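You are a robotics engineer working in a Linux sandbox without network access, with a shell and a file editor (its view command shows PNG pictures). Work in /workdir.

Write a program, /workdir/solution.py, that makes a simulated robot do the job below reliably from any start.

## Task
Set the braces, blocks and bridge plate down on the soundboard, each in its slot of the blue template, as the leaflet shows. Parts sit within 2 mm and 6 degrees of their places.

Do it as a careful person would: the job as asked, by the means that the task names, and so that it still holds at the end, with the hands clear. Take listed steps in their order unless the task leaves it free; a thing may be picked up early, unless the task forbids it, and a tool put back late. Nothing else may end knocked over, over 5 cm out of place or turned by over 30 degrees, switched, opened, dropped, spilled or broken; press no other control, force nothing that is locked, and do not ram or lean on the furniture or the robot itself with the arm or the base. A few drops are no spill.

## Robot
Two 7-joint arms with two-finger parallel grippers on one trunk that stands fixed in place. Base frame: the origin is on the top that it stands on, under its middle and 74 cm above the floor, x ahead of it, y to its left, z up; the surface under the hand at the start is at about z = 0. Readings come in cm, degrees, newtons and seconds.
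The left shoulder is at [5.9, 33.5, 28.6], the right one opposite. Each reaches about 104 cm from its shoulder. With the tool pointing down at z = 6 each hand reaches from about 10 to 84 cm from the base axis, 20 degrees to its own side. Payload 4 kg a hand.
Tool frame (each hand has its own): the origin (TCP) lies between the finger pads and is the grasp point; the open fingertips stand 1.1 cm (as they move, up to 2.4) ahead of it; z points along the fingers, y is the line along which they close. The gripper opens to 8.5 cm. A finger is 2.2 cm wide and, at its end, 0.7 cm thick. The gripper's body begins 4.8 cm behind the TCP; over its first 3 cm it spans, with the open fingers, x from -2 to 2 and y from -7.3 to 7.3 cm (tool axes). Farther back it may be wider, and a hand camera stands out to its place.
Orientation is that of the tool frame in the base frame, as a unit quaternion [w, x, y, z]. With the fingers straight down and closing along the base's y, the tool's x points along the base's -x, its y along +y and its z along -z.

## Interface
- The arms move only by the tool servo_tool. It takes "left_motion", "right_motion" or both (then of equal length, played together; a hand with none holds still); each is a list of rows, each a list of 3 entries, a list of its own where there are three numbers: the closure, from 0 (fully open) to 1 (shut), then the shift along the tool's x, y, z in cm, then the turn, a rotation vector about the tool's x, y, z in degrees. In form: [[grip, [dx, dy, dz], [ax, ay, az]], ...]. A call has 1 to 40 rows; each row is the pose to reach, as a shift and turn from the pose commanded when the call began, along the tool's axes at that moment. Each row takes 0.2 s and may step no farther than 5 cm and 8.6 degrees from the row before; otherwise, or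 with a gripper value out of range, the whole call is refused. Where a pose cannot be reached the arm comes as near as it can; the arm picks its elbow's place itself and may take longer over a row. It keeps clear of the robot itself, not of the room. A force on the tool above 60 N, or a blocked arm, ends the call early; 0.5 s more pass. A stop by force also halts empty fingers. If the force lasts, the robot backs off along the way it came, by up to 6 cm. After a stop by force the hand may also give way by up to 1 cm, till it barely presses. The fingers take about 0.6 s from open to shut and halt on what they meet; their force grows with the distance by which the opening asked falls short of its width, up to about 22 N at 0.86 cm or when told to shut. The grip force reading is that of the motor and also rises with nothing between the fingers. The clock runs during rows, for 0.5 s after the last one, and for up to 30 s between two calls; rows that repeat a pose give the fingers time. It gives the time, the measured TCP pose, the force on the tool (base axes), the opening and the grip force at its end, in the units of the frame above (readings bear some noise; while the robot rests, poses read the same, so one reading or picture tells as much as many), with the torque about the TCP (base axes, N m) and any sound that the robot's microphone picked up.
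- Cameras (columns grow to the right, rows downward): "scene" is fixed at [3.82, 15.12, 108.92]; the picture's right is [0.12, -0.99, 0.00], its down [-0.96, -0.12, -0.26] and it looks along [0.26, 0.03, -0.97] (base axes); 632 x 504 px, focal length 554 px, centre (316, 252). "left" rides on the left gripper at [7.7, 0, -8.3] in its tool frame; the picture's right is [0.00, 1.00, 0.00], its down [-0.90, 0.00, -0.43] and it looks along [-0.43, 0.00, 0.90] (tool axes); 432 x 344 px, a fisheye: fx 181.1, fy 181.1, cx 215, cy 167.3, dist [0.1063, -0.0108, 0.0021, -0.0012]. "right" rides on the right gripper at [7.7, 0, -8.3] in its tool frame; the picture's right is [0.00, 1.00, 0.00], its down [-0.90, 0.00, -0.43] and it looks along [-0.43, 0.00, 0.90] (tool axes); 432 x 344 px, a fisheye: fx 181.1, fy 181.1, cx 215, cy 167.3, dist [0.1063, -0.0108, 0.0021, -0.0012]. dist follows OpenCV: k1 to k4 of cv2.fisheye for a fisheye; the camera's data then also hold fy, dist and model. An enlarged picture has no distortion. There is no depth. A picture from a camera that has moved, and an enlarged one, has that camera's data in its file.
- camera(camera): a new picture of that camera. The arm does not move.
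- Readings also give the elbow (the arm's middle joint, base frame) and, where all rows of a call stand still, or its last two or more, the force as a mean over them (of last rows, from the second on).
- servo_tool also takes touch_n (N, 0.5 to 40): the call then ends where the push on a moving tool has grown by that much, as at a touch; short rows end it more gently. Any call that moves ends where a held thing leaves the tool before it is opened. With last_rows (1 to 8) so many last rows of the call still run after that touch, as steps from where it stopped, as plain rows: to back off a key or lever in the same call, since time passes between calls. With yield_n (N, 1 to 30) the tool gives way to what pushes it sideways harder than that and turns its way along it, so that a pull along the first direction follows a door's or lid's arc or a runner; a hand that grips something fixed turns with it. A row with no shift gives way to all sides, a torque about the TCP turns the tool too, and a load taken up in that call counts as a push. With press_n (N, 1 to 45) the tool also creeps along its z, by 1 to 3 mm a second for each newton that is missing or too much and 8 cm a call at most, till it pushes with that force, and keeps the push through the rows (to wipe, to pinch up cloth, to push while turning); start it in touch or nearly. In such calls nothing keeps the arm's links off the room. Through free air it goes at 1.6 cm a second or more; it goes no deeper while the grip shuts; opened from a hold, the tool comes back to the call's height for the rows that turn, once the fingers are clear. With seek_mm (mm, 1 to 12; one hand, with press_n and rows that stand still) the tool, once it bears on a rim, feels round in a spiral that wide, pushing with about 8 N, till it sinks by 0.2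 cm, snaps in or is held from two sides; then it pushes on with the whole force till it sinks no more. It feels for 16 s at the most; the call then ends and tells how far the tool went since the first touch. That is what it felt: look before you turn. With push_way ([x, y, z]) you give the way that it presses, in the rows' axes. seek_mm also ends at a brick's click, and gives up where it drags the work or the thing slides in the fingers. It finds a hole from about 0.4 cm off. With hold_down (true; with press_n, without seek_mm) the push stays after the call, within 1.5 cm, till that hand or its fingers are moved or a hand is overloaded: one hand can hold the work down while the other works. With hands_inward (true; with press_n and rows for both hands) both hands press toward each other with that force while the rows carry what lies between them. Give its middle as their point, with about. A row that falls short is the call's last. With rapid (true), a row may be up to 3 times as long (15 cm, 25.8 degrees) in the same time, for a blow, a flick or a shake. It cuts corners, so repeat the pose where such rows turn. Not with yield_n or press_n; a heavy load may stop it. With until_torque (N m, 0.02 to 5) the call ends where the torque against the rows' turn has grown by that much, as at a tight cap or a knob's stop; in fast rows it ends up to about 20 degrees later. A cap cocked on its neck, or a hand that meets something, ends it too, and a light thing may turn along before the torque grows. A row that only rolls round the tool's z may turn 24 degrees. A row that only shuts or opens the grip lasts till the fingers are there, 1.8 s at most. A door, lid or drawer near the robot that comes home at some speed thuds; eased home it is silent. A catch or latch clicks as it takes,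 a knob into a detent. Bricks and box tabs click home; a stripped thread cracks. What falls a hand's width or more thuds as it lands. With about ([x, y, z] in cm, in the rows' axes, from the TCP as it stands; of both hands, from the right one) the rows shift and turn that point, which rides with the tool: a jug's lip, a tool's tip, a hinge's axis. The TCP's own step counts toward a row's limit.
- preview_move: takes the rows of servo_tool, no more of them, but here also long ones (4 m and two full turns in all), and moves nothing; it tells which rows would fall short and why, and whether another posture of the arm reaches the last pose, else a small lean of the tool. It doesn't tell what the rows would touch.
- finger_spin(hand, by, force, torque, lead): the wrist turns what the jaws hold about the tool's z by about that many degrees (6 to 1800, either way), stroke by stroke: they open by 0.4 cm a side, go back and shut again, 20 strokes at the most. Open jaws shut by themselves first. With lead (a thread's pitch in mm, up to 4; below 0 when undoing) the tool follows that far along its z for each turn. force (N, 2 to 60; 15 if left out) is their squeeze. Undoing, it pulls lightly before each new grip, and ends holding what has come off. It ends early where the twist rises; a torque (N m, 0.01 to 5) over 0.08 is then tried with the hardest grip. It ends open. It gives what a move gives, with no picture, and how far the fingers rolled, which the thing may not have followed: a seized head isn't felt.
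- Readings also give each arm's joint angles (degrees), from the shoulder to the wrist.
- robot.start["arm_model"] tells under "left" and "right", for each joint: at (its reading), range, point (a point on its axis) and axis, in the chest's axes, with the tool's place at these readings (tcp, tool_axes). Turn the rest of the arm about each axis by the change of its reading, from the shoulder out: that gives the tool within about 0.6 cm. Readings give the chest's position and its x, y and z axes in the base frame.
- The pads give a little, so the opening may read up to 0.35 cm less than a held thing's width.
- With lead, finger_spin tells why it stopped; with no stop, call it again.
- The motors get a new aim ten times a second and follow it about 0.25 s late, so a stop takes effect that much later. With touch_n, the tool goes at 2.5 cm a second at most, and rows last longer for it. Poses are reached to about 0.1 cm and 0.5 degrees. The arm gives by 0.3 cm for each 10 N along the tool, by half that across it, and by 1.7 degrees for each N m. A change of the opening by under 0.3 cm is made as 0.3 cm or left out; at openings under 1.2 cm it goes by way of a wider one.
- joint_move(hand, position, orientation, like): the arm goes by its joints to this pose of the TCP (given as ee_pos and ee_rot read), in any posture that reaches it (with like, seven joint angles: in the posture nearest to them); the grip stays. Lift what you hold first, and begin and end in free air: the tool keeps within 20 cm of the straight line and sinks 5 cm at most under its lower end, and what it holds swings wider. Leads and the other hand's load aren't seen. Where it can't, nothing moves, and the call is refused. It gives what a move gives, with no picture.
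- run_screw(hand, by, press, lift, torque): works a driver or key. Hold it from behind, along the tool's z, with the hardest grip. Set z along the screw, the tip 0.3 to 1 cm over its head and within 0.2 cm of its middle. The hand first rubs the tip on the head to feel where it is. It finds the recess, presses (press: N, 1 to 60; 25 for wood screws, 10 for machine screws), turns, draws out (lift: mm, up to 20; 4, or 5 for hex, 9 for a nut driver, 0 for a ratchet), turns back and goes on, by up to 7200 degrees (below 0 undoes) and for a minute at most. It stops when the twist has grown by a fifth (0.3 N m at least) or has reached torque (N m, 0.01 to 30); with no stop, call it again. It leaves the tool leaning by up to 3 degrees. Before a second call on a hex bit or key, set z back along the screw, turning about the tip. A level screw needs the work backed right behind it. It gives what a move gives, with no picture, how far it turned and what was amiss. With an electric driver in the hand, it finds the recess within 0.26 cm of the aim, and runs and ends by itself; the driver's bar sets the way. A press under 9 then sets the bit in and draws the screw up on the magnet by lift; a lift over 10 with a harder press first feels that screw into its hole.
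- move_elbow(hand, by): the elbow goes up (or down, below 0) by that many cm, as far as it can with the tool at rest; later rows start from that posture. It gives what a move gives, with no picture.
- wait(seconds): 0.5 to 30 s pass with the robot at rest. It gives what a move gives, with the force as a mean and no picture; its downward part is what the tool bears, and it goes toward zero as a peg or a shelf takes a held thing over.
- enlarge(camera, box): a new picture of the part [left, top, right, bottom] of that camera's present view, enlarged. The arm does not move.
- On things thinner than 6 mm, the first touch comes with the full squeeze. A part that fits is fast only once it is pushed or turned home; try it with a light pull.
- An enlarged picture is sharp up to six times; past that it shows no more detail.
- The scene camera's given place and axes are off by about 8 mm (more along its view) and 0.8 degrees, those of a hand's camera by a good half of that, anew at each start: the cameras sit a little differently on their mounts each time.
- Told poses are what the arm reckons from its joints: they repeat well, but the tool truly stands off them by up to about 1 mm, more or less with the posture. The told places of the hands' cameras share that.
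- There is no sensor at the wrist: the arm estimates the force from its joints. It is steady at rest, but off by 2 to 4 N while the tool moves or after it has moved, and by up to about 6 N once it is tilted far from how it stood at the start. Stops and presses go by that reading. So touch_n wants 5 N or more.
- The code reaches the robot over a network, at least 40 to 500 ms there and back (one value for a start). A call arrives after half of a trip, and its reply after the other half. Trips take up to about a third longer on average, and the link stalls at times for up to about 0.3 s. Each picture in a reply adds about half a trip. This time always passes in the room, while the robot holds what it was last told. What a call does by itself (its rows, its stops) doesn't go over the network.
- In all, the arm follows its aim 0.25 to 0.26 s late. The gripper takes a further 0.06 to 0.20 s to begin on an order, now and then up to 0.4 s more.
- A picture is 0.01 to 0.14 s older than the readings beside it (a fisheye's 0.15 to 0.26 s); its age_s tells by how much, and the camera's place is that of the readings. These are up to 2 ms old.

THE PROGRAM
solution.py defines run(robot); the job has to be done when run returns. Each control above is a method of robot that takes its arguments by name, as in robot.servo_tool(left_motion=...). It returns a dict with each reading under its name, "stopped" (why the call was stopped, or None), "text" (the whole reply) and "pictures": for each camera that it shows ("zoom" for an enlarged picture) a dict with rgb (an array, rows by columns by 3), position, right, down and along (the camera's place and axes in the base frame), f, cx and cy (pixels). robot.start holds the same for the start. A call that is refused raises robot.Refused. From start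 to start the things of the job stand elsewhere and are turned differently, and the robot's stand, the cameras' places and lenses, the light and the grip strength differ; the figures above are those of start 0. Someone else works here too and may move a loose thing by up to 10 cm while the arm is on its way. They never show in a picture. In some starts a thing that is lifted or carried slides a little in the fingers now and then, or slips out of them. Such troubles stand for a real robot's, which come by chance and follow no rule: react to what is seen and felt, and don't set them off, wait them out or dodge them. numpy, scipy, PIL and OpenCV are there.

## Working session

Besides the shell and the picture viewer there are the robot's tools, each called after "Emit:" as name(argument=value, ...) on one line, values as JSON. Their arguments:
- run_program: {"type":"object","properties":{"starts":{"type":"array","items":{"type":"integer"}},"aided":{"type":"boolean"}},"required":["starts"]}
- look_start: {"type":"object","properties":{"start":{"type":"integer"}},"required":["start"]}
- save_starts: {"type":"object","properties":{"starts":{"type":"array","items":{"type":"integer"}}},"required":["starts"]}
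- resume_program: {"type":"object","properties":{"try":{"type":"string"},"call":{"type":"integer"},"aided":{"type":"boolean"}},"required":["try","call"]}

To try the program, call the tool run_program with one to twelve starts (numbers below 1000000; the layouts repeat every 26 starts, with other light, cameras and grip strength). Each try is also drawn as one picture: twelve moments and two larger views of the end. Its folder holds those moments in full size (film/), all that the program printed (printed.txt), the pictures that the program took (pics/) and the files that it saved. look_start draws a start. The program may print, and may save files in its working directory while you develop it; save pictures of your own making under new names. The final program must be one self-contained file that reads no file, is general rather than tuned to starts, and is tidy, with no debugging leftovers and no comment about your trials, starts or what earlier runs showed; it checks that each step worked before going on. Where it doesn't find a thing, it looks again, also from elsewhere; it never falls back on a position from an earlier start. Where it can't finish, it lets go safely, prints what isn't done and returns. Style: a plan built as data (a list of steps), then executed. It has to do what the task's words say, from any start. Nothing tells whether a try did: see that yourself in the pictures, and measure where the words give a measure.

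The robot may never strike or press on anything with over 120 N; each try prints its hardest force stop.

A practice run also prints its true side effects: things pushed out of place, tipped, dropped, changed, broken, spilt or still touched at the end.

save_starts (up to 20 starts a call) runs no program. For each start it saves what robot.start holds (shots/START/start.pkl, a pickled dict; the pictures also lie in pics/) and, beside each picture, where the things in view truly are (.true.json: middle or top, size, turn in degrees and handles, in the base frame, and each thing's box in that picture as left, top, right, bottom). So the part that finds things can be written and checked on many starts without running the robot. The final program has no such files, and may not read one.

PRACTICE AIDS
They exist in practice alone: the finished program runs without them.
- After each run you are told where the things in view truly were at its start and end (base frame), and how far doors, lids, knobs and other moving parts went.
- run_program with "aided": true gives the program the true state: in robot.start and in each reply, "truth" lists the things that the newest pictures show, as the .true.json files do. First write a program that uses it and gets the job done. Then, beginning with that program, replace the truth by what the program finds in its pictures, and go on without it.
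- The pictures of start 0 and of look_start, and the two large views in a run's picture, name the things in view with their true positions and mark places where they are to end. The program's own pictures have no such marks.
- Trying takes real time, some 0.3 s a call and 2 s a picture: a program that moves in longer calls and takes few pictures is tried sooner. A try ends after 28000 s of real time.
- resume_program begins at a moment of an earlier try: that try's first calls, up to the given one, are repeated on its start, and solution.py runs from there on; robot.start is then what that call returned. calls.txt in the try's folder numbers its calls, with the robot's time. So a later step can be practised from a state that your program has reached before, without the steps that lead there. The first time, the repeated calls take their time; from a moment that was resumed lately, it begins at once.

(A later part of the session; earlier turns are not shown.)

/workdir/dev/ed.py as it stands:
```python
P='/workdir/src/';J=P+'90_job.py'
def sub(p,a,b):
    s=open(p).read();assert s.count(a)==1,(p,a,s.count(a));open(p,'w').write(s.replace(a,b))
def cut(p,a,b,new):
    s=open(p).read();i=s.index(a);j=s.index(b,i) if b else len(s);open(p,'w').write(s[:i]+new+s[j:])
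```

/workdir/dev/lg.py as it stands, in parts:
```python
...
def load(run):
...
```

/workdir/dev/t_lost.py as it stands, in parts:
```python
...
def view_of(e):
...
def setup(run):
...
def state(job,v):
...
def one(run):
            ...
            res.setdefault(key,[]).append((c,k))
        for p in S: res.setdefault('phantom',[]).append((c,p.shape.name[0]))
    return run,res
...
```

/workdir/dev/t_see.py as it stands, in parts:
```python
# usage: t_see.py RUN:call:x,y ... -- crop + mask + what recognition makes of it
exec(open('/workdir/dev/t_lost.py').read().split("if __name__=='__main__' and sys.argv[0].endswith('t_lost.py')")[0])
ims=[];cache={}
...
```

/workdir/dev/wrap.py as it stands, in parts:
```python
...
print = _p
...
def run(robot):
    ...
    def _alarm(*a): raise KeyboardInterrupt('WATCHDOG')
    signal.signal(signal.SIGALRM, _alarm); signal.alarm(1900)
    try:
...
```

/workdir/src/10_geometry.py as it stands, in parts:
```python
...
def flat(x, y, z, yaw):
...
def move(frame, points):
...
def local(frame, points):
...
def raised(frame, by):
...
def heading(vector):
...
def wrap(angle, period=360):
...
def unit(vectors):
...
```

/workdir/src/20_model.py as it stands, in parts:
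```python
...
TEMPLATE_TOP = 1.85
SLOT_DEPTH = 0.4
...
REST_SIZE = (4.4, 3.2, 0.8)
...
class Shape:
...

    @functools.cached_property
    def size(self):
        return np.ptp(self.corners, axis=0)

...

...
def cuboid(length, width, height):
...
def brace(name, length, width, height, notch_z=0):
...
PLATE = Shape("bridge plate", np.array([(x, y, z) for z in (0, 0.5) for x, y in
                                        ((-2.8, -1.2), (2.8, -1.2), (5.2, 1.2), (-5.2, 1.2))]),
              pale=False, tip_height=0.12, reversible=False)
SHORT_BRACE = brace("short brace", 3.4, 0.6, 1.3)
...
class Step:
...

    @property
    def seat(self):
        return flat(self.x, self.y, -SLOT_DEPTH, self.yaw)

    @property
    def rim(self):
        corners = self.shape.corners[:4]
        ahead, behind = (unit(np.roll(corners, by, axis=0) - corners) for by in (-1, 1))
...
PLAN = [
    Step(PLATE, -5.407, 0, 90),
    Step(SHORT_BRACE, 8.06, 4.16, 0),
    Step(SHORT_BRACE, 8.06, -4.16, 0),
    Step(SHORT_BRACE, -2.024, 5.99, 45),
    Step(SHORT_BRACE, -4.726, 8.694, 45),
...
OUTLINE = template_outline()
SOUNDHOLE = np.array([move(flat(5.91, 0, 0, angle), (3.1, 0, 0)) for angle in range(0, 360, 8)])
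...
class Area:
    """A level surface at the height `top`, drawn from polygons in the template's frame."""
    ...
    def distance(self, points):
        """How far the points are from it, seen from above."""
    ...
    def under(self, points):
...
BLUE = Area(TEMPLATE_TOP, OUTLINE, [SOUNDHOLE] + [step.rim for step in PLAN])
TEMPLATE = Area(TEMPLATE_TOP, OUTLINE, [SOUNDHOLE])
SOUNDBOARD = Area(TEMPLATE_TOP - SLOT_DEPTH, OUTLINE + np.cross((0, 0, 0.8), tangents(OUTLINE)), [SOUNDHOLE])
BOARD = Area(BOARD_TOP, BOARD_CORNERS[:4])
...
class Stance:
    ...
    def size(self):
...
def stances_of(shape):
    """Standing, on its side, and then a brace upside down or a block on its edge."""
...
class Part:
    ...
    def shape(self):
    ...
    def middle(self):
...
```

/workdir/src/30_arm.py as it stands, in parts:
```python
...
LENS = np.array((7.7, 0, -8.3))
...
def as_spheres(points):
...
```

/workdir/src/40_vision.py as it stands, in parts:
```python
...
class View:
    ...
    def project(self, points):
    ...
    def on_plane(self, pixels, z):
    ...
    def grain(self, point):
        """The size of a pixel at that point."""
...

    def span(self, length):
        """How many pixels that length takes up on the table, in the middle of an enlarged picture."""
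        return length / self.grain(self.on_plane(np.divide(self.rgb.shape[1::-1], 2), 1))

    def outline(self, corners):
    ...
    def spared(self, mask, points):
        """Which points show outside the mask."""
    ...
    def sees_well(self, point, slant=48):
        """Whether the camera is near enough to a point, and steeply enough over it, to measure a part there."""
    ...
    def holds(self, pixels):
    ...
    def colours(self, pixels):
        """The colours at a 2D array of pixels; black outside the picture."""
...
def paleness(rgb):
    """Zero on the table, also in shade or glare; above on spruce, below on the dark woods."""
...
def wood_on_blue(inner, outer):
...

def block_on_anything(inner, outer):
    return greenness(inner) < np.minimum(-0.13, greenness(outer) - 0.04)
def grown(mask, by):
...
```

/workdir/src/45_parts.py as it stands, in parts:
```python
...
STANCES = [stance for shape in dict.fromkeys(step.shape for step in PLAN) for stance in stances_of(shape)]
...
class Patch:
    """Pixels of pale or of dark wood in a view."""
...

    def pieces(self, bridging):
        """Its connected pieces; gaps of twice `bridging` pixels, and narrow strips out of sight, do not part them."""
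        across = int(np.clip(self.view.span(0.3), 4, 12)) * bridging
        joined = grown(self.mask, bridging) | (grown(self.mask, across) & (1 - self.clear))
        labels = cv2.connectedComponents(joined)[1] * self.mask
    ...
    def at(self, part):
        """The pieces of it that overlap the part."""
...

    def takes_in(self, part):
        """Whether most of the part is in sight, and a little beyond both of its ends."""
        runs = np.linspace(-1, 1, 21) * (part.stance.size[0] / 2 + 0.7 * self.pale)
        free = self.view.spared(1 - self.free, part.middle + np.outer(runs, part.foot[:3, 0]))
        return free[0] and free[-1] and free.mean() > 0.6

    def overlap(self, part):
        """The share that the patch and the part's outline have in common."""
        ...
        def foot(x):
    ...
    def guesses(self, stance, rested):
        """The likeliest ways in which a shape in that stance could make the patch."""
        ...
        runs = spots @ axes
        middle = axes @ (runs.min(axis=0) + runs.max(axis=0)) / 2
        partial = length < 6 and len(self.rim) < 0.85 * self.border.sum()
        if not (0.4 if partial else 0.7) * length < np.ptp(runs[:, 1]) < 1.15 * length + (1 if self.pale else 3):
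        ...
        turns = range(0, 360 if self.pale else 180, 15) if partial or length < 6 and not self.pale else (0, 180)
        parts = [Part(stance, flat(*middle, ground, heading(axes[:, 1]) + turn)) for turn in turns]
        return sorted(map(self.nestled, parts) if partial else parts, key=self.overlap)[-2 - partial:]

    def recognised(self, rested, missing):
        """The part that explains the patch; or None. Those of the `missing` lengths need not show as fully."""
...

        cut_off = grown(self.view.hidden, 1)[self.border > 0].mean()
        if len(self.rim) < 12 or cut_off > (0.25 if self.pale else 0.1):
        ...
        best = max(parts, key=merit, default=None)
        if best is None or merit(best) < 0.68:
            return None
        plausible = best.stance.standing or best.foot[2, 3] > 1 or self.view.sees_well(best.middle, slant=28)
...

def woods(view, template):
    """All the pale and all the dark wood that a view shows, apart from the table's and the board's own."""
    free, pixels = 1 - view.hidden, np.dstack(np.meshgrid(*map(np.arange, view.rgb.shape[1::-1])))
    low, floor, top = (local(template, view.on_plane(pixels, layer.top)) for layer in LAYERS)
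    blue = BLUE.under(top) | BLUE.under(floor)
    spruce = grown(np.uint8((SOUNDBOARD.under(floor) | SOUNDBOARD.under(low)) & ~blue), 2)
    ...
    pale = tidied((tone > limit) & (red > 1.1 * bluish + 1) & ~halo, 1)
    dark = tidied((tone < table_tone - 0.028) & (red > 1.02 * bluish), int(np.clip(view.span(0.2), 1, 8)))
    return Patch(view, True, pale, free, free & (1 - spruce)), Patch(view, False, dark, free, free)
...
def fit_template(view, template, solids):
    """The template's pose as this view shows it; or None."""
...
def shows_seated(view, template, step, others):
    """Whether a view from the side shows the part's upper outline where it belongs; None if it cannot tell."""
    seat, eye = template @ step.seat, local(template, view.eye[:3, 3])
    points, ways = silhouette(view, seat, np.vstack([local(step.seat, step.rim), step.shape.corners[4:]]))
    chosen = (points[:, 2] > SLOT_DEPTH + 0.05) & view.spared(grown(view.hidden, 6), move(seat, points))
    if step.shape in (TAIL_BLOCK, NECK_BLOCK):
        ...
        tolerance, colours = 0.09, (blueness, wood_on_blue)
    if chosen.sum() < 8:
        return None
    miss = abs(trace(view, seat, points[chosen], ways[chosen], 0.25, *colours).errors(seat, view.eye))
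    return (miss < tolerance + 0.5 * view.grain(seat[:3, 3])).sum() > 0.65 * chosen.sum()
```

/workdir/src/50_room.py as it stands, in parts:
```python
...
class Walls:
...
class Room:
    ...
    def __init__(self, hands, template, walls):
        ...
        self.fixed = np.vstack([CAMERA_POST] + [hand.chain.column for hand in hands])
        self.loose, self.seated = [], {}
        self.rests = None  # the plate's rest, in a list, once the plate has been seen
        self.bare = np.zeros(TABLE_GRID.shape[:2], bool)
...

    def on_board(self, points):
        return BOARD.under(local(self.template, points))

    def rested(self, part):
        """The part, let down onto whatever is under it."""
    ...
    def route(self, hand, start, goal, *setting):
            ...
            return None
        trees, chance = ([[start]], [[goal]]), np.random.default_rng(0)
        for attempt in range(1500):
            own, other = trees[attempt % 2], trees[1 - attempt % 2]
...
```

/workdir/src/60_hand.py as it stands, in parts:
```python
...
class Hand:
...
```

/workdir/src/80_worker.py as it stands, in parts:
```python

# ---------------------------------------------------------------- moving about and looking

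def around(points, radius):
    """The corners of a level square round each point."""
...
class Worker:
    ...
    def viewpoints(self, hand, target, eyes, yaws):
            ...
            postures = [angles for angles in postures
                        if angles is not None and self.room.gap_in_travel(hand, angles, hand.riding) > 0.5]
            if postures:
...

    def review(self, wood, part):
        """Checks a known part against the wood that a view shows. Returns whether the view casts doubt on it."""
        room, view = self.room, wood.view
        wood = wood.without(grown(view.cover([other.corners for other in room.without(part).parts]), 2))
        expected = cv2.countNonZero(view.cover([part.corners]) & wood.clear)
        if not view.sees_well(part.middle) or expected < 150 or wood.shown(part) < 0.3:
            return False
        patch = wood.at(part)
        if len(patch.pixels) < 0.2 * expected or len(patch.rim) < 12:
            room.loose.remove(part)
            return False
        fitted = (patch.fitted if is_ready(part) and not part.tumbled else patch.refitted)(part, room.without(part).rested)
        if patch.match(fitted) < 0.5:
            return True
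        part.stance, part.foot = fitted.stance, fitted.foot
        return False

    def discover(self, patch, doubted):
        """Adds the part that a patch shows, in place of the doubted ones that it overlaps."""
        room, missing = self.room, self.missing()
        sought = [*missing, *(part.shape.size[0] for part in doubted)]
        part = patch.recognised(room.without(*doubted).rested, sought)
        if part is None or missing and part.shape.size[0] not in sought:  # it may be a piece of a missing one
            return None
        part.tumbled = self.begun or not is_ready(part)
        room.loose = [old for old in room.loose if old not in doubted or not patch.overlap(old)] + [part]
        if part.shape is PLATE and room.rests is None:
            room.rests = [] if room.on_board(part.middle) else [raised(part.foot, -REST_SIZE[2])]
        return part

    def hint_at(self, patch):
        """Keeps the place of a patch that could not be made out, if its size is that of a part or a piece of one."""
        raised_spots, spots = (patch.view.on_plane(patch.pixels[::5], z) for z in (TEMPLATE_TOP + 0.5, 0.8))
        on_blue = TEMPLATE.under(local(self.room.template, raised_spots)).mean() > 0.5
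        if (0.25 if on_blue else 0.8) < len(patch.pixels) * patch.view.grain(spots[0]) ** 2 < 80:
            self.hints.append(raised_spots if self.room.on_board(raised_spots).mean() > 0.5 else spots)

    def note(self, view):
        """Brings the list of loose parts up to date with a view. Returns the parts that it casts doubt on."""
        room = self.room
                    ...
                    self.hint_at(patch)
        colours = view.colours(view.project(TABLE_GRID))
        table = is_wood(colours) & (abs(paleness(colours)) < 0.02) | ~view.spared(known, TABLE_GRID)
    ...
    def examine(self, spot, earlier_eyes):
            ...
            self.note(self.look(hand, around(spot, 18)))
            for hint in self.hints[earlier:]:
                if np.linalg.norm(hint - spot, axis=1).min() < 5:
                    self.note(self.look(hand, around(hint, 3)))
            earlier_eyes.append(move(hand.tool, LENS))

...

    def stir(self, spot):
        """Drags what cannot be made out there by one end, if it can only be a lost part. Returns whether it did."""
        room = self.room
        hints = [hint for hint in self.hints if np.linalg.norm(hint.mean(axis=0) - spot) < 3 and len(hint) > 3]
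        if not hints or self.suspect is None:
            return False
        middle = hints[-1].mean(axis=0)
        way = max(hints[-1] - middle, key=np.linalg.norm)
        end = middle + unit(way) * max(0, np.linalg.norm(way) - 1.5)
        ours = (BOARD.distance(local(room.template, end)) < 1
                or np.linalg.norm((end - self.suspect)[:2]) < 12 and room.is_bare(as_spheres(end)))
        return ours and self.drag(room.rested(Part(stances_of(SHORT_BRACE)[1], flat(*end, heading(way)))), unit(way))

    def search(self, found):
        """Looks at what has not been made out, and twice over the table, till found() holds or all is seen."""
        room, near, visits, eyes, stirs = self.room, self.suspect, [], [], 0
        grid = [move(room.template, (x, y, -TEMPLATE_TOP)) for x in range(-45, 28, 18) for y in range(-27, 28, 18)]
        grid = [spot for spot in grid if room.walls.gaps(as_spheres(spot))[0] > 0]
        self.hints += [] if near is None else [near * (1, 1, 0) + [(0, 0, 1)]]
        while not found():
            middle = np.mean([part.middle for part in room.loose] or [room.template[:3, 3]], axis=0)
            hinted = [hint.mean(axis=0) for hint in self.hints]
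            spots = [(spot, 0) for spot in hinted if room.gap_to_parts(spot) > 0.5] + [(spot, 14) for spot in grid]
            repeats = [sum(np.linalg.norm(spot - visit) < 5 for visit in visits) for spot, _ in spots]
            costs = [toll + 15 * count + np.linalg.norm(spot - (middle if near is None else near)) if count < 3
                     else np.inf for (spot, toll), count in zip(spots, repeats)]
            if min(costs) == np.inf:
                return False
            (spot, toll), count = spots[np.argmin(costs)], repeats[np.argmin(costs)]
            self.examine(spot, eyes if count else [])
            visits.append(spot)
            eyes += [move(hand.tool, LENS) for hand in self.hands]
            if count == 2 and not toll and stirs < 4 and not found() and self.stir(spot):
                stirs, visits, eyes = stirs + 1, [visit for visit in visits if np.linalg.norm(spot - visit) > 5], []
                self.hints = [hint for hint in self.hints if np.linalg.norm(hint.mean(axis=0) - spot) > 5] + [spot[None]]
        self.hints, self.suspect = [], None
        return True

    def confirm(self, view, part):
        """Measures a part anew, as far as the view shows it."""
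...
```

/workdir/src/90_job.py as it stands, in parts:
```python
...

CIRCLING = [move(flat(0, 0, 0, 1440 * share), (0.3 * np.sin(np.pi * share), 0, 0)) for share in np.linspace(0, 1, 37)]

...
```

```bash
cd /workdir; python3 - <<'E'
import glob
exec(open('/workdir/dev/ed.py').read())
F=lambda n:glob.glob(f'/workdir/src/{n}_*')[0]
p=F(45)
sub(p,'''    def pieces(self, bridging):
        """Its connected pieces; gaps of twice `bridging` pixels, and narrow strips out of sight, do not part them."""
        across = int(np.clip(self.view.span(0.3), 4, 12)) * bridging
''','''    def within(self, zone):
        """Its share inside a mask; the wood outside is taken to hide what is next to it."""
        outside = cv2.morphologyEx(self.mask & (1 - zone), cv2.MORPH_OPEN, None)
        return replace(self, mask=self.mask & zone).without(grown(outside, self.view.span(0.25, 2, 8)))

    def strips(self, count):
        """Yields its longest straight stretches, each apart from whatever touches or crosses it."""
        def across(yaw):
            offsets = spots @ flat(0, 0, 0, yaw)[:3, 1]
            bins = ((offsets - offsets.min()) / 0.1).astype(int)
            return bins, np.convolve(np.bincount(bins, minlength=4), np.ones(4), "same")

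        if not count or len(self.pixels) < 100:
            return
        spots = self.view.on_plane(self.pixels, TEMPLATE_TOP)
        yaw = max(range(180), key=lambda yaw: across(yaw)[1].max())
        bins, counts = across(yaw)
        bands = np.cumsum(counts < 0.55 * counts.max())
        peak = np.argmax(counts)
        band = np.flatnonzero(bands == bands[peak])
        inside = (bins >= band[0] - 1) & (bins <= band[-1] + 2)
        axis = flat(*spots[np.argmin(abs(bins - peak))], yaw)
        stations = (local(axis, spots)[:, 0].clip(-29, 29) / 0.3 + 100).astype(int)
        line = move(axis, np.outer(np.arange(-99.5, 100) * 0.3, (1, 0, 0)))
        bare = self.view.spared(1 - self.clear, line) & (np.bincount(stations[inside], minlength=200) == 0)
        stretches = np.cumsum(bare)[stations]
        inside &= stretches == np.argmax(np.bincount(stretches[inside]))
        zone = np.zeros_like(self.mask)
        zone[tuple(self.pixels[inside].T[::-1])] = 1
        yield self.within(zone)
        yield from self.without(grown(zone, 2)).strips(count - 1)

    def pieces(self, bridging):
        """Its connected pieces; gaps of twice `bridging` pixels, and narrow strips out of sight, do not part them."""
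        across = self.view.span(0.3, 4, 12) * bridging
''')
sub(p,'''    def takes_in(self, part):
        """Whether most of the part is in sight, and a little beyond both of its ends."""
        runs = np.linspace(-1, 1, 21) * (part.stance.size[0] / 2 + 0.7 * self.pale)
        free = self.view.spared(1 - self.free, part.middle + np.outer(runs, part.foot[:3, 0]))
''','''    def takes_in(self, part, in_clutter=False):
        """Whether most of the part is in sight, and a little beyond both of its ends; in clutter, but for other parts."""
        runs = np.linspace(-1, 1, 21) * (part.stance.size[0] / 2 + 0.7 * self.pale)
        hidden = self.view.hidden if in_clutter else 1 - self.free
        free = self.view.spared(hidden, part.middle + np.outer(runs, part.foot[:3, 0]))
''')
sub(p,'''        middle = axes @ (runs.min(axis=0) + runs.max(axis=0)) / 2
''','''        middle, spare = axes @ (runs.min(axis=0) + runs.max(axis=0)) / 2, (length - np.ptp(runs[:, 1])) / 2
''')
sub(p,'''        parts = [Part(stance, flat(*middle, ground, heading(axes[:, 1]) + turn)) for turn in turns]
''','''        parts = [Part(stance, flat(*middle + shift * axes[:, 1], ground, heading(axes[:, 1]) + turn))
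                 for turn in turns for shift in ((0, spare, -spare) if length > 6 and spare > 0.4 else (0,))]
''')
cut(p,"    def recognised(","        cut_off =",'''    def recognised(self, rested, lost):
        """The part that explains the patch; or None. If parts of certain lengths are `lost`, it has to be such a one.

        A lost part need not show as fully.
        """
        def merit(part):
            shown, needed = self.shown(part), 0.75 if not (lost and self.pale) else 0.2 if part.foot[2, 3] > 1 else 0.5
            if shown < needed or not self.takes_in(part, in_clutter=part.shape.size[0] in lost):
                return 0
            return (self.match(part) - 0.05 * part.stance.falls * (shown > 0.75)
                    + 0.04 * (part.shape.size[0] in lost) - 0.04 * bool(lost))

''')
sub(p,'''        if best is None or merit(best) < 0.68:
''','''        if best is None or merit(best) < 0.68 or lost and best.shape.size[0] not in lost:
''')
sub(p,"def woods(view, template):","def woods(view, template, backdrop):")
sub(p,'''apart from the table's and the board's own."""''','''apart from the table's and the board's own.

    `backdrop` is the area of the template against which spruce stands out.
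    """''')
sub(p,"blue = BLUE.under(top) | BLUE.under(floor)","blue = backdrop.under(top) | backdrop.under(floor)")
sub(p,"int(np.clip(view.span(0.2), 1, 8))","view.span(0.2, 1, 8)")
p=F(40)
sub(p,'''    def span(self, length):
        """How many pixels that length takes up on the table, in the middle of an enlarged picture."""
        return length / self.grain(self.on_plane(np.divide(self.rgb.shape[1::-1], 2), 1))
''','''    def span(self, length, least, most):
        """How many pixels that length takes up on the table, in the middle of an enlarged picture; within limits."""
        return int(np.clip(length / self.grain(self.on_plane(np.divide(self.rgb.shape[1::-1], 2), 1)), least, most))
''')
p=F(20)
sub(p,'''TEMPLATE = Area(''','''BLUE_OR_PLATE = Area(TEMPLATE_TOP, OUTLINE, [SOUNDHOLE] + [step.rim for step in PLAN if step.shape is not PLATE])
TEMPLATE = Area(''')
p=F(50)
sub(p,'''    def on_board(self, points):''','''    def hiding(self, pale, *but):
        """The corners of the parts that may hide pale or dark wood: the plate is too flat to hide a brace."""
        return [part.corners for part in self.parts if part not in but and not (pale and part.shape is PLATE)]

    def on_board(self, points):''')
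sub(p,"        trees, chance = ([[start]], [[goal]]), np.random.default_rng(0)\n","        trees, chance = ([[start]], [[goal]]), self.chance\n")
sub(p,"        self.loose, self.seated = [], {}\n","        self.loose, self.seated, self.chance = [], {}, np.random.default_rng(0)\n")
p=F(80)
cut(p,"    def review(","    def hint_at(",'''    def review(self, wood, part):
        """Checks a known part against the wood that a view shows. Returns whether the view casts doubt on it."""
        room, view, rested = self.room, wood.view, self.room.without(part).rested
        wood, cover = wood.without(grown(view.cover(room.hiding(wood.pale, part)), 2)), view.cover([part.corners])
        expected = cv2.countNonZero(cover & wood.clear)
        if not view.sees_well(part.middle) or expected < 150 or wood.shown(part) < 0.3:
            return False
        patch = wood.at(part)
        if len(patch.pixels) < 0.2 * expected or len(patch.rim) < 12:
            room.loose.remove(part)
            self.hints.append(part.middle[None])
            return False
        fitted = (patch.fitted if is_ready(part) and not part.tumbled else patch.refitted)(part, rested)
        match = patch.match(fitted)
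        own = patch.within(grown(cover, view.span(0.35, 3, 12)))  # where another one has come to touch it
        if match < 0.7 and len(own.rim) > max(12, 0.65 * own.border.sum()):
            if own.match(apart := own.fitted(part, rested)) > 0.75:
                fitted, match = apart, own.match(apart)
        if match < 0.5:
            return True
        part.stance, part.foot = fitted.stance, fitted.foot
        return False

    def sought(self, doubted):
        return [*self.missing(), *(part.shape.size[0] for part in doubted if part in self.room.loose)]

    def discover(self, patch, doubted):
        """Adds the part that a patch shows, in place of the doubted ones that it overlaps."""
        room = self.room
        part = patch.recognised(room.without(*doubted).rested, self.sought(doubted) if self.begun else [])
        if part is None:
            return None
        part.tumbled = self.begun or not is_ready(part)
        room.loose = [old for old in room.loose if old not in doubted or not patch.overlap(old)] + [part]
        if part.shape is PLATE and room.rests is None:
            room.rests = [] if room.on_board(part.middle) else [raised(part.foot, -REST_SIZE[2])]
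        return part

''')
cut(p,"    def note(","        colours = view.colours(view.project(TABLE_GRID))",'''    def unexplained(self, wood, doubted, bridging):
        """The pieces of wood on the table that belong neither to a known part nor to the plate's rest."""
        room, view = self.room, wood.view
        rests = view.cover([move(foot, cuboid(*np.add(REST_SIZE, 0.8))) for foot in room.rests or []])
        pieces = wood.without(grown(view.cover(room.hiding(wood.pale, *doubted)), 2)).pieces(bridging)
        return [piece for piece in pieces if room.in_bounds(piece.spot) and rests[piece.mask > 0].mean() < 0.85]

    def note(self, view):
        """Brings the list of loose parts up to date with a view. Returns the parts that it casts doubt on."""
        room = self.room
        template = fit_template(view, room.template, [part.corners for part in room.parts])
        backdrop = BLUE_OR_PLATE if any(step.shape is PLATE for step in room.seated) else BLUE
        pale, dark = woods(view, room.template if template is None else template, backdrop)
        doubted = [part for part in list(room.loose) if self.review(pale if part.shape.pale else dark, part)]
        for wood, bridging in itertools.product((dark, pale), (3, 1)):
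            if wood is pale and bridging == 1 and self.begun and max(self.sought(doubted), default=0) > 6:
                tangle = functools.reduce(np.maximum, [piece.mask for piece in self.unexplained(wood, doubted, 1)], 0)
                known = grown(view.cover(room.hiding(True, *doubted)), 2)
                for strip in replace(wood, mask=np.uint8(tangle)).without(known).strips(3):
                    if len(strip.pixels) and view.sees_well(strip.spot):
                        self.discover(strip, doubted)
            for patch in self.unexplained(wood, doubted, bridging):
                if not (view.sees_well(patch.spot) and self.discover(patch, doubted)) and bridging == 1:
                    self.hint_at(patch)
        known = grown(view.cover([part.corners for part in room.parts]), 2)
''')
sub(p,'''                        if angles is not None and self.room.gap_in_travel(hand, angles, hand.riding) > 0.5]''','''                        if angles is not None and abs(angles[0]) < 135
                        and self.room.gap_in_travel(hand, angles, hand.riding) > 0.5]''')
sub(F(45),'''    @functools.cached_property
    def border(self):''','''    @property
    def spot(self):
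        """About where it lies."""
        return self.view.on_plane(self.pixels.mean(axis=0), 1)

    @functools.cached_property
    def border(self):''')
sub(F(50),'''    def rested(self, part):''','''    def in_bounds(self, point):
        """Whether a part may be there: inside the walls, and not far from the board and the table beyond its tail."""
        x, y, _ = local(self.template, point)
        return -62 < x < 33 and abs(y) < 38 and self.walls.gaps(as_spheres(point))[0] > 0.6

    def rested(self, part):''')
E
python3 - <<'E'
import pickle,numpy as np
TR=pickle.load(open('/workdir/dev/truth.pkl','rb'))
for s in range(26):
    P=np.array([t['centre'][:2] for t in TR[s] if any(k in t['name'] for k in('brace','bar','block','plate'))])
    print(s,P.min(0),P.max(0),end=' ; ')
E
time timeout 550 python3 dev/t_lost.py 03
```

```text
0 [7.1 9.5] [54.9 50.4] ; 1 [ 6.  11.3] [48.  38.9] ; 2 [-12.8  -6.4] [34.9 72.8] ; 3 [5.3 1.7] [56.8 40.5] ; 4 [11.8 -1.4] [54.6 80.1] ; 5 [12.4 -2.2] [58.6 35.6] ; 6 [5.1 3.1] [49.9 37.3] ; 7 [10.5  4.1] [51.1 40. ] ; 8 [5. 7.] [54.4 49.1] ; 9 [10.2  1.7] [48.5 36.1] ; 10 [4.9 5.5] [51.9 39.3] ; 11 [17.7 10.3] [52.2 36.9] ; 12 [14.4  7. ] [51.8 38.2] ; 13 [11.5 12.7] [50.5 40.1] ; 14 [17.1 13. ] [52.  51.2] ; 15 [4.4 6.6] [51.6 49.1] ; 16 [4.3 0.5] [44.4 38.6] ; 17 [ 5.7 20. ] [55.7 47. ] ; 18 [12.4  7.7] [55.  39.8] ; 19 [15.9  8. ] [53.  38.2] ; 20 [13.4  5.7] [50.7 40.5] ; 21 [15.4 14.2] [57.2 51.2] ; 22 [16.3  4.5] [47.9 39.9] ; 23 [ 3.5 16.3] [57.3 50.8] ; 24 [1.8 3.8] [54.3 41.5] ; 25 [10.9 11.1] [51.  36.7] ; 031_start17 ('short brac', 42, 2, 2.2, 90) aaaahaaa [497, 499, 501, 503, 520, 522]
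031_start17 ('short brac', 41, 0, 2.2, 90) hhhhhhhh+++++++ [497, 499, 501, 503, 520, 522]
032_start17 phantom tl [71, 71]
032_start17 ('short brac', 43, 23, 0.7, 180) S [226]
032_start18 phantom lllllll [455, 457, 460, 462, 465, 468]
032_start19 ('short brac', 40, 9, 0.7, 0) hh+ [104, 158]
032_start19 ('short brac', 27, 11, 0.7, 180) S [190]
032_start19 ('short brac', 34, -9, 2.1, 180) h-h--h-- [339, 342, 371, 374, 377, 380]
032_start19 phantom s [371]
032_start19 ('short brac', 34, -10, 2.1, 180) -hh--h-- [414, 417, 419, 422, 428, 436]
032_start19 ('short brac', 35, -10, 2.1, 180) -h+h- [463, 466, 471, 481]
032_start19 ('short brac', 28, -8, 2.2, 90) Sh+ [701, 704]
032_start21 ('short brac', 41, 1, 2.2, 90) hh+ [208, 212]
032_start21 phantom t [815]
033_start18 ('short brac', 34, -11, 2.5, 0) h+S [212, 222]
033_start18 ('transverse', 34, -19, 3.6, 0) ++h+hhS [1153, 1159, 1161, 1166]
033_start18 ('short tone', 34, 1, 2.2, 0) hh [1395, 1397]
033_start19 phantom s [271]
033_start21 ('wide cross', 36, 5, 2.4, 90) S+hhhh+ [415, 423, 426, 429, 432]
033_start21 ('slim cross', 41, 13, 2.6, 0) ++-----h [560, 565, 570, 573, 576, 579]
033_start21 ('slim cross', 41, 12, 2.6, 0) hh---- [622, 624, 627, 632, 635, 640]
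033_start21 phantom s [640]
034_start17 phantom l [80]
034_start19 ('short brac', 36, 10, 0.7, 180) S [193]
034_start21 ('short brac', 38, 8, 2.5, 0) hhh+ [198, 202, 205]
034_start22 phantom s [369]
034_start22 ('slim cross', 32, 14, 2.5, 1) h+h+hhhh [506, 511, 520, 523, 525, 528]
034_start22 ('slim cross', 33, 13, 2.1, 90) hhhh+hhh [1453, 1455, 1460, 1462, 1469, 1478]
{'+': 241, 'h': 76, 'a': 12, 'S': 13, 'P': 15, '-': 22, 'N': 1}
real	2m3.730s
user	2m58.051s
sys	0m2.114s
```

```bash
cd /workdir; python3 - <<'E'
import glob,pickle,numpy as np
exec(open('/workdir/dev/ed.py').read())
F=lambda n:glob.glob(f'/workdir/src/{n}_*')[0]
sub('/workdir/dev/t_lost.py',"for p in S: res","for p in [p for p in S if not any(t['name'].replace('slim','wide')==p.shape.name.replace('slim','wide') and np.linalg.norm(p.middle[:2]-t['centre'][:2])<1 for t in v.e['truth'])]: res")
TR=pickle.load(open('/workdir/dev/truth.pkl','rb'))
for s in (2,4): print([(t['name'][:8],t['centre'][:2]) for t in TR[s]])
E
python3 dev/t_see.py 033_start19:271:50,29 033_start21:640:41,12 033_start21:570:41,13 033_start21:426:36,5 034_start22:511:32,14 034_start22:520:32,14 034_start22:1460:33,13 034_start22:1453:33,13  034_start21:202:38,8 033_start18:1159:34,-19 032_start21:208:41,1 032_start19:104:40,9
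```

```text
[('wide cro', [24.7, 62.0]), ('slim cro', [-12.8, 44.8]), ('transver', [28.0, 54.6]), ('long ton', [27.9, 59.4]), ('short to', [4.2, 65.8]), ('short br', [10.9, 72.8]), ('short br', [34.9, 67.2]), ('short br', [4.3, 48.2]), ('short br', [27.7, 48.6]), ('short br', [0.8, 44.2]), ('neck blo', [21.7, 48.0]), ('tail blo', [4.6, 71.4]), ('bridge p', [22.3, 66.9]), ('base pla', [28.9, -6.4]), ('leaflet', [49.1, -18.2]), ('bar magn', [22.4, -6.4])]
[('wide cro', [37.6, 67.4]), ('slim cro', [41.7, 63.1]), ('transver', [54.6, 77.0]), ('long ton', [36.6, 60.6]), ('short to', [11.8, 47.6]), ('short br', [19.1, 71.2]), ('short br', [53.3, 68.4]), ('short br', [28.8, 55.4]), ('short br', [21.2, 66.4]), ('short br', [35.0, 80.1]), ('neck blo', [12.7, 67.2]), ('tail blo', [36.0, 51.7]), ('bridge p', [38.3, 72.4]), ('bar magn', [37.4, -1.4]), ('base pla', [43.9, -1.4]), ('cream co', [29.5, 1.8])]
```

View /tmp/a.png

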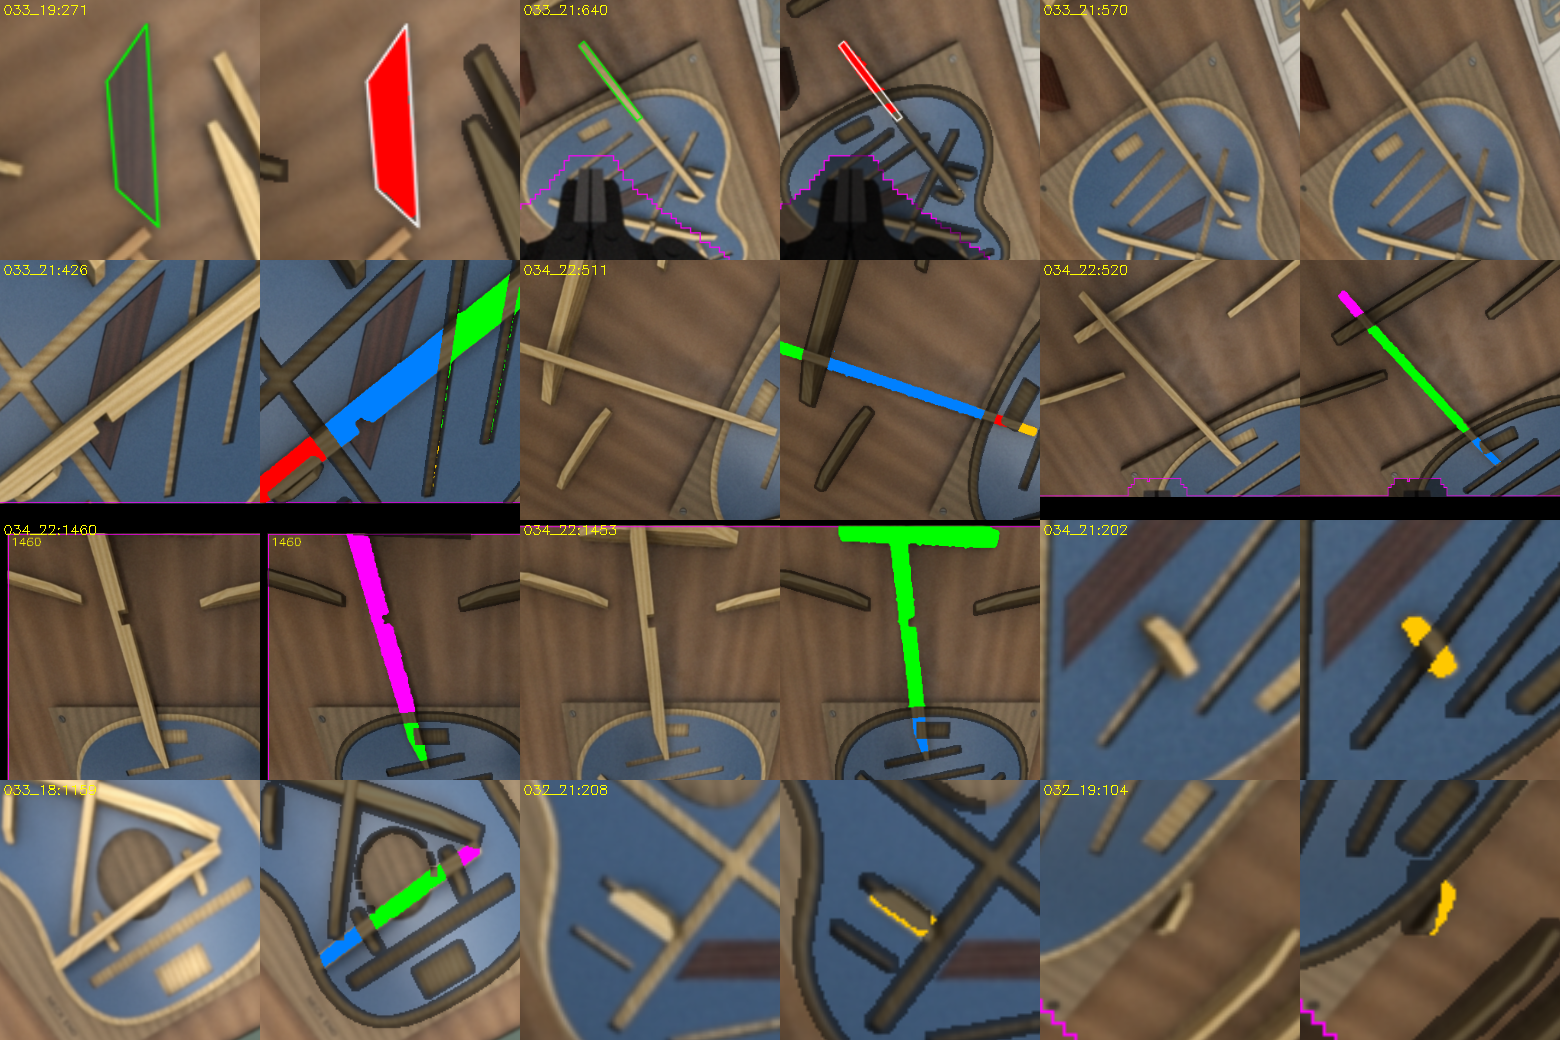

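```bash
cd /workdir; cat > /tmp/d1.py <<'E'
exec(open('/workdir/dev/t_lost.py').read().split("if __name__=='__main__' and sys.argv[0].endswith('t_lost.py')")[0])
run=sys.argv[1];job,V,_=setup(run);room=job.room
old=Patch.recognised
def rec(p,rested,lost):
    parts=[p.fitted(g,rested) for st in STANCES if st.shape.pale==p.pale for g in p.guesses(st,rested)]
    parts.sort(key=lambda q:-p.match(q))
    if len(p.pixels)>150: print('  n',len(p.pixels),p.spot[:2],lost,[(q.shape.name[:7],q.stance.falls,q.middle.round(1).tolist(),round(p.overlap(q),2),round(float(p.match(q)),2),round(p.shown(q),2),bool(p.takes_in(q,True))) for q in parts[:2]])
    return old(p,rested,lost)
Patch.recognised=rec
for c in sys.argv[2:]:
    print(c);v=V[int(c)];state(job,v);job.note(v)
E
python3 /tmp/d1.py 034_start22 511 520 523| cut -c1-220; python3 /tmp/d1.py 034_start21 202 | cut -c1-220
```

```text
511
  n 699 [29.15 24.78] [np.float64(23.8)] [('short b', 0, [29.2, 24.8, 0.6], 0.85, 0.83, 0.86, True), ('short b', 0, [29.2, 24.8, 0.6], 0.85, 0.83, 0.86, True)]
  n 3435 [31.83 13.52] [np.float64(23.8)] [('wide cr', 2, [32.8, 9.1, 2.2], 0.8, 0.64, 0.75, False), ('wide cr', 2, [32.8, 9.1, 2.2], 0.8, 0.64, 0.75, False)]
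  n 4132 [31.36 15.52] [np.float64(23.8)] [('slim cr', 0, [31.7, 13.7, 2.5], 0.95, 0.95, 0.84, False), ('slim cr', 0, [31.7, 13.7, 2.5], 0.95, 0.95, 0.84, False)]
  n 699 [29.15 24.78] [np.float64(23.8)] [('short b', 0, [29.2, 24.8, 0.6], 0.85, 0.83, 0.86, True), ('short b', 0, [29.2, 24.8, 0.6], 0.85, 0.83, 0.86, True)]
  n 3054 [31.56 14.67] [np.float64(23.8)] [('transve', 0, [31.7, 13.8, 1.6], 0.86, 0.8, 0.98, True), ('transve', 0, [31.7, 13.8, 1.6], 0.86, 0.8, 0.98, True)]
  n 259 [34.36  2.76] [np.float64(23.8)] [('short b', 0, [34.4, 2.0, 2.5], 0.9, 0.9, 0.56, False), ('short b', 0, [34.4, 2.0, 2.5], 0.9, 0.9, 0.56, False)]
520
  n 2936 [30.96 15.84] [np.float64(23.8)] [('slim cr', 0, [31.5, 14.4, 2.5], 0.87, 0.36, 0.92, True), ('slim cr', 0, [31.5, 14.4, 2.5], 0.87, 0.36, 0.92, True)]
  n 2876 [30.9  16.05] [np.float64(23.8)] [('slim cr', 0, [31.5, 14.4, 2.5], 0.86, 0.3, 0.91, True), ('slim cr', 0, [31.5, 14.4, 2.5], 0.86, 0.3, 0.91, True)]
  n 480 [29.02 24.29] [np.float64(23.8)] [('short b', 0, [29.2, 24.0, 1.8], 0.93, 0.93, 0.85, True), ('short b', 0, [29.2, 24.0, 1.8], 0.93, 0.93, 0.85, True)]
  n 2174 [31.1  15.18] [np.float64(23.8)] [('transve', 0, [31.2, 15.0, 1.7], 0.8, 0.68, 0.96, True), ('transve', 0, [31.2, 15.0, 1.7], 0.8, 0.68, 0.96, True)]
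  n 282 [33.84  3.48] [np.float64(23.8)] [('short b', 2, [33.8, 4.7, 2.5], 0.86, 0.86, 0.71, True), ('short b', 2, [33.8, 4.7, 2.5], 0.86, 0.86, 0.71, True)]
523
  n 1760 [30.66 15.16] [np.float64(23.8)] [('slim cr', 0, [31.6, 14.0, 2.5], 0.9, 0.9, 0.85, False), ('slim cr', 0, [31.6, 14.0, 2.5], 0.9, 0.9, 0.85, False)]
  n 1753 [30.66 15.17] [np.float64(23.8)] [('slim cr', 0, [31.5, 14.1, 2.5], 0.91, 0.91, 0.87, False), ('slim cr', 0, [31.5, 14.1, 2.5], 0.91, 0.91, 0.87, False)]
  n 248 [28.48 24.89] [np.float64(23.8)] [('short b', 0, [28.3, 24.8, 0.6], 0.89, 0.89, 0.85, False), ('short b', 2, [28.4, 24.7, 0.6], 0.89, 0.89, 0.85, False)]
  n 1512 [31.04 13.48] [np.float64(23.8)] [('wide cr', 1, [32.2, 11.5, 2.3], 0.69, -1.31, 0.81, True), ('slim cr', 1, [31.8, 12.6, 2.2], 0.71, -2.4, 0.82, True)]
202
  n 368 [ 30.55 -27.56] [np.float64(3.4)] [('bridge ', 0, [29.0, -28.9, 0.2], 0.09, 0.02, 0.65, False), ('bridge ', 0, [29.0, -27.9, 0.2], 0.06, -0.01, 0.77, False)]
  n 368 [ 30.55 -27.56] [np.float64(3.4)] [('bridge ', 0, [29.0, -28.9, 0.2], 0.09, 0.02, 0.65, False), ('bridge ', 0, [29.0, -27.9, 0.2], 0.06, -0.01, 0.77, False)]
  n 2894 [ 29.43 -27.19] [np.float64(3.4)] [('short t', 1, [29.5, -28.2, 0.3], 0.54, -0.14, 0.85, False), ('short t', 1, [29.5, -28.0, 0.3], 0.53, -0.15, 0.88, False)]
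  n 205 [ 35.81 -27.78] [np.float64(3.4)] [('short t', 2, [35.8, -29.1, 0.7], 0.12, -0.86, 0.86, False), ('short t', 2, [35.8, -29.1, 0.7], 0.12, -0.86, 0.86, False)]
  n 2490 [ 43.51 -28.11] [np.float64(3.4)] [('short t', 2, [44.8, -27.3, 0.7], 0.25, -0.93, 1.11, True), ('short t', 2, [44.8, -27.3, 0.7], 0.25, -0.93, 1.11, True)]
  n 2786 [ 29.37 -27.16] [np.float64(3.4)] [('short t', 1, [29.3, -28.3, 0.3], 0.62, 0.12, 0.79, False), ('short t', 1, [29.3, -29.0, 0.3], 0.63, 0.09, 0.7, False)]
  n 2477 [ 43.49 -28.12] [np.float64(3.4)] [('short t', 1, [44.7, -27.6, 0.3], 0.35, -0.84, 1.08, True), ('short t', 1, [44.9, -27.4, 0.3], 0.32, -1.13, 1.09, True)]
```

```bash
cd /workdir; python3 - <<'E'
import glob
exec(open('/workdir/dev/ed.py').read())
F=lambda n:glob.glob(f'/workdir/src/{n}_*')[0]
p=F(45)
cut(p,"    chosen = (points[:, 2] > SLOT_DEPTH + 0.05) & view.spared","    if chosen.sum() < 8:",'''    chosen = view.spared(grown(view.hidden, 6), move(seat, points))
    upper, apart = points[:, 2] > SLOT_DEPTH + 0.05, view.spared(grown(view.cover(others), 6), move(seat, points))
    if step.shape is PLATE:
        chosen &= apart
        tolerance, colours = 0.07, (blueness, dark_on_blue)
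    elif step.shape.pale:
        behind = ground_behind(eye, move(step.seat, points))
        chosen &= upper & apart & BLUE.under(behind) & BLUE.under(behind + 0.45 * unit((behind - eye) * (1, 1, 0)))
        tolerance, colours = 0.09, (blueness, wood_on_blue)
    else:
        chosen &= upper & (abs(ways[:, 0]) > 0.7)
        tolerance, colours = 0.11, (greenness, block_on_anything)
''')
sub(p,"    return (miss < tolerance + 0.5","    shows_seated.dbg = (miss < tolerance + 0.5 * view.grain(seat[:3, 3])).sum() / chosen.sum(), len(miss) / chosen.sum(), chosen.sum()\n    return (miss < tolerance + 0.5")
sub(F(40),'''def block_on_anything''','''def dark_on_blue(inner, outer):
    return wood_on_blue(inner, outer) & (paleness(inner) < 0)


def block_on_anything''')
E
cat > /tmp/d2.py <<'E'
exec(open('/workdir/dev/t_lost.py').read().split("def lost_in")[0])
for d in sorted(glob.glob('/workdir/runs/02[56]*')+glob.glob('/workdir/runs/03[124]*')):
    out=[];n=0
    for e in pickle.load(open(d+'/log.pkl','rb')):
        if 0 not in e['seated'] or e['load'] : continue
        T=e['template'];step=PLAN[0];eye=move(e['tool'],LENS);u=eye-move(T@step.seat,(0,0,0))
        if not 14<np.linalg.norm(u[:2])<24 or u[2]<17: continue
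        v=view_of(e);others=[move(T@PLAN[k].seat,PLAN[k].shape.corners) for k in e['seated'] if k]
        if not v.spared(v.hidden,move(T@step.seat,PLATE.corners)).all(): continue
        t=fit_template(v,T,others+[move(T@step.seat,PLATE.corners)])
        if t is None: continue
        r=shows_seated(v,t,step,others);n+=1
        if n<=(4 if '034_start17' in d else 2) or len(e['seated'])==14: out.append('%d:%s'%(e['call'],'-' if r is None else '%.2f'%shows_seated.dbg[0]))
    print(os.path.basename(d),*out[:8])
E
timeout 500 python3 /tmp/d2.py
```

```text
025_start15 538:0.95 541:0.95
025_start2 92:0.95 96:0.96
025_start3 93:0.96 96:0.95 614:1.00 617:1.00
025_start7 69:0.96 72:0.96 608:1.00 611:1.00
026_start10 98:0.96 101:0.95
026_start11 73:0.96 76:0.96 540:1.00 543:1.00
026_start12 69:0.96 72:0.96 539:1.00 542:1.00 545:0.99
026_start13 93:0.96 96:0.96 616:1.00 619:1.00
026_start14 86:0.95 89:0.96 532:1.00 536:1.00
026_start16 79:0.96 82:0.96
031_start17 259:0.96 262:0.96
031_start18 125:0.96 128:0.96
031_start19
031_start20 83:0.96 86:0.96 643:1.00 646:1.00
032_start17 191:0.95 194:0.96
032_start18 118:0.96 121:0.96
032_start19 71:0.97 74:0.96
032_start21 72:0.95 75:0.96
034_start17 168:0.51 171:0.83 180:0.15 183:0.01
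034_start19 71:0.95 74:0.96
034_start21 170:0.95 173:0.96
034_start22 95:0.96 98:0.96
```

```bash
cd /workdir; python3 - <<'E'
import glob
exec(open('/workdir/dev/ed.py').read())
F=lambda n:glob.glob(f'/workdir/src/{n}_*')[0]
p=F(45)
cut(p,"    shows_seated.dbg","    return (miss < tolerance","")
sub(p,"tolerance, colours = 0.07, (blueness, dark_on_blue)","tolerance, share, colours = 0.07, 0.8, (blueness, dark_on_blue)")
sub(p,"tolerance, colours = 0.09,","tolerance, share, colours = 0.09, 0.65,")
sub(p,"tolerance, colours = 0.11,","tolerance, share, colours = 0.11, 0.65,")
sub(p,"> 0.65 * chosen.sum()","> share * chosen.sum()")
sub(p,'shows the part\'s upper outline where','shows the part\'s outline where')
sub(J,"(0.3 * np.sin(np.pi * share), 0, 0)","(0.22 * np.sin(np.pi * share), 0, 0)")
p=F(80)
sub(p,"return [piece for piece in pieces if room.in_bounds(piece.spot) and rests[piece.mask > 0].mean() < 0.85]",
 """return [piece for piece in pieces
                if room.walls.gaps(as_spheres(piece.spot))[0] > 0.6 and rests[piece.mask > 0].mean() < 0.85]""")
sub(F(50),'''        """Whether a part may be there: inside the walls, and not far from the board and the table beyond its tail."""
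        x, y, _ = local(self.template, point)
        return -62 < x < 33 and abs(y) < 38 and self.walls.gaps(as_spheres(point))[0] > 0.6
''','''        """Whether a place is worth a look: inside the walls, and near the board or on the table beyond its tail."""
        x, y, _ = local(self.template, point)
        return -70 < x < 33 and abs(y) < 42 and self.walls.gaps(as_spheres(point))[0] > 0
''')
cut(p,"            if wood is pale and bridging == 1 and self.begun","        known = grown(view.cover([part.corners for part in room.parts]), 2)",'''            if wood is pale and bridging == 1 and self.begun and max(self.sought(doubted), default=0) > 6:
                self.untangle(self.unexplained(wood, doubted, 1), doubted)
            for patch in self.unexplained(wood, doubted, bridging):
                if not self.discover(patch, doubted) and bridging == 1:
                    self.hint_at(patch)
''')
sub(p,'''    def note(self, view):''','''    def untangle(self, pieces, doubted):
        """Looks for long braces among pieces of spruce that have run together or are cut apart."""
        if pieces:
            for strip in replace(pieces[0], mask=np.max([piece.mask for piece in pieces], axis=0)).strips(3):
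                if len(strip.pixels) and not self.discover(strip, doubted):
                    self.hint_at(strip)

    def note(self, view):''')
sub(p,'''        room = self.room
        part = patch.recognised(room.without(*doubted).rested, self.sought(doubted) if self.begun else [])
        if part is None:
''','''        room, lost = self.room, self.sought(doubted) if self.begun else []
        part = patch.view.sees_well(patch.spot) and patch.recognised(room.without(*doubted).rested, lost)
        if not part:
''')
sub(p,'''            for hint in self.hints[earlier:]:
                if np.linalg.norm(hint - spot, axis=1).min() < 5:
                    self.note(self.look(hand, around(hint, 3)))
''','''            near = [hint for hint in self.hints[earlier:] if np.linalg.norm(hint - spot, axis=1).min() < 5]
            for hint in sorted(near, key=len, reverse=True)[:2]:
                if self.missing():
                    self.note(self.look(hand, around(hint, 3)))
''')
cut(p,"    def stir(","    def confirm(",'''    def stir(self, spot):
        """Drags what cannot be made out there by one end, if it can only be a lost part. Returns whether it did."""
        room = self.room
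        hints = [hint for hint in self.hints if np.linalg.norm(hint.mean(axis=0) - spot) < 3 and len(hint) > 3]
        if not hints or not self.begun:
            return False
        hint = max(hints, key=len)
        way = max(hint - hint.mean(axis=0), key=np.linalg.norm)
        end = hint.mean(axis=0) + unit(way) * max(0, np.linalg.norm(way) - 1.5)
        ours = BOARD.distance(local(room.template, end)) < 1 or room.is_bare(as_spheres(end))
        return ours and self.drag(room.rested(Part(stances_of(SHORT_BRACE)[1], flat(*end, heading(way)))), unit(way))

    def search(self, found):
        """Looks at what has not been made out, and over the table, from several sides. Returns whether found() holds."""
        room, near, visits, eyes, stirs = self.room, self.suspect, [], [], 0
        grid = [move(room.template, (x, y, -TEMPLATE_TOP)) for x in range(-63, 28, 18) for y in range(-27, 28, 18)]
        self.hints += [] if near is None else [near * (1, 1, 0) + [(0, 0, 1)]]
        for _ in range(LOOKS):
            if found():
                break
            middle = np.mean([part.middle for part in room.loose] or [room.template[:3, 3]], axis=0)
            hinted = [spot for spot in (hint.mean(axis=0) for hint in self.hints) if room.gap_to_parts(spot) > 0.5]
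            spots = [(spot, toll) for spots, toll in ((hinted, 0), (grid, 14)) for spot in spots if room.in_bounds(spot)]
            repeats = [sum(np.linalg.norm(spot - visit) < 5 for visit in visits) for spot, _ in spots]
            costs = [toll + (10 + toll) * count + 1000 * (count > 2)
                     + np.linalg.norm(spot - (middle if near is None else near))
                     for (spot, toll), count in zip(spots, repeats)]
            (spot, toll), count = spots[np.argmin(costs)], repeats[np.argmin(costs)]
            self.examine(spot, eyes if count else [])
            visits.append(spot)
            eyes += [move(hand.tool, LENS) for hand in self.hands]
            if count == 2 and not toll and stirs < 4 and not found() and self.stir(spot):
                stirs, visits, eyes = stirs + 1, [visit for visit in visits if np.linalg.norm(spot - visit) > 5], []
                self.hints = [hint for hint in self.hints if np.linalg.norm(hint.mean(axis=0) - spot) > 5] + [spot[None]]
        self.hints, self.suspect = [], None
        return found()

''')
sub(p,'''def around(points, radius):''','''LOOKS = 70  # places that one search may go to


def around(points, radius):''')
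sub(p,'''# ---------------------------------------------------------------- moving about and looking

LOOKS''','''# ---------------------------------------------------------------- moving about and looking

LOOKS''')
sub('/workdir/dev/wrap.py',"signal.alarm(1900)","signal.alarm(1500)")
E
grep -n "begun" src/*; time timeout 550 python3 dev/t_lost.py 034 033_start18
```

```text
src/80_worker.py:29:        self.begun = False   # a part has been touched
src/80_worker.py:143:        room, lost = self.room, self.sought(doubted) if self.begun else []
src/80_worker.py:147:        part.tumbled = self.begun or not is_ready(part)
src/80_worker.py:183:            if wood is pale and bridging == 1 and self.begun and max(self.sought(doubted), default=0) > 6:
src/80_worker.py:242:        if not hints or not self.begun:
src/90_job.py:314:        self.fumbles, self.begun = self.fumbles + 1, True
033_start18 ('short brac', 34, -11, 2.5, 0) h+S [212, 222]
033_start18 ('transverse', 34, -19, 3.6, 0) ++h+hhS [1153, 1159, 1161, 1166]
033_start18 ('short tone', 34, 1, 2.2, 0) hh [1395, 1397]
034_start19 ('short brac', 36, 10, 0.7, 180) S [193]
034_start21 ('short brac', 38, 8, 2.5, 0) hhh+ [198, 202, 205]
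034_start22 ('slim cross', 32, 14, 2.5, 1) h+h+hhhh [506, 511, 520, 523, 525, 528]
034_start22 ('slim cross', 33, 13, 2.1, 90) hhhh+hhh [1453, 1455, 1460, 1462, 1469, 1478]
{'+': 95, 'h': 37, 'S': 4, 'a': 3}
real	0m47.894s
user	1m7.012s
sys	0m0.887s
```

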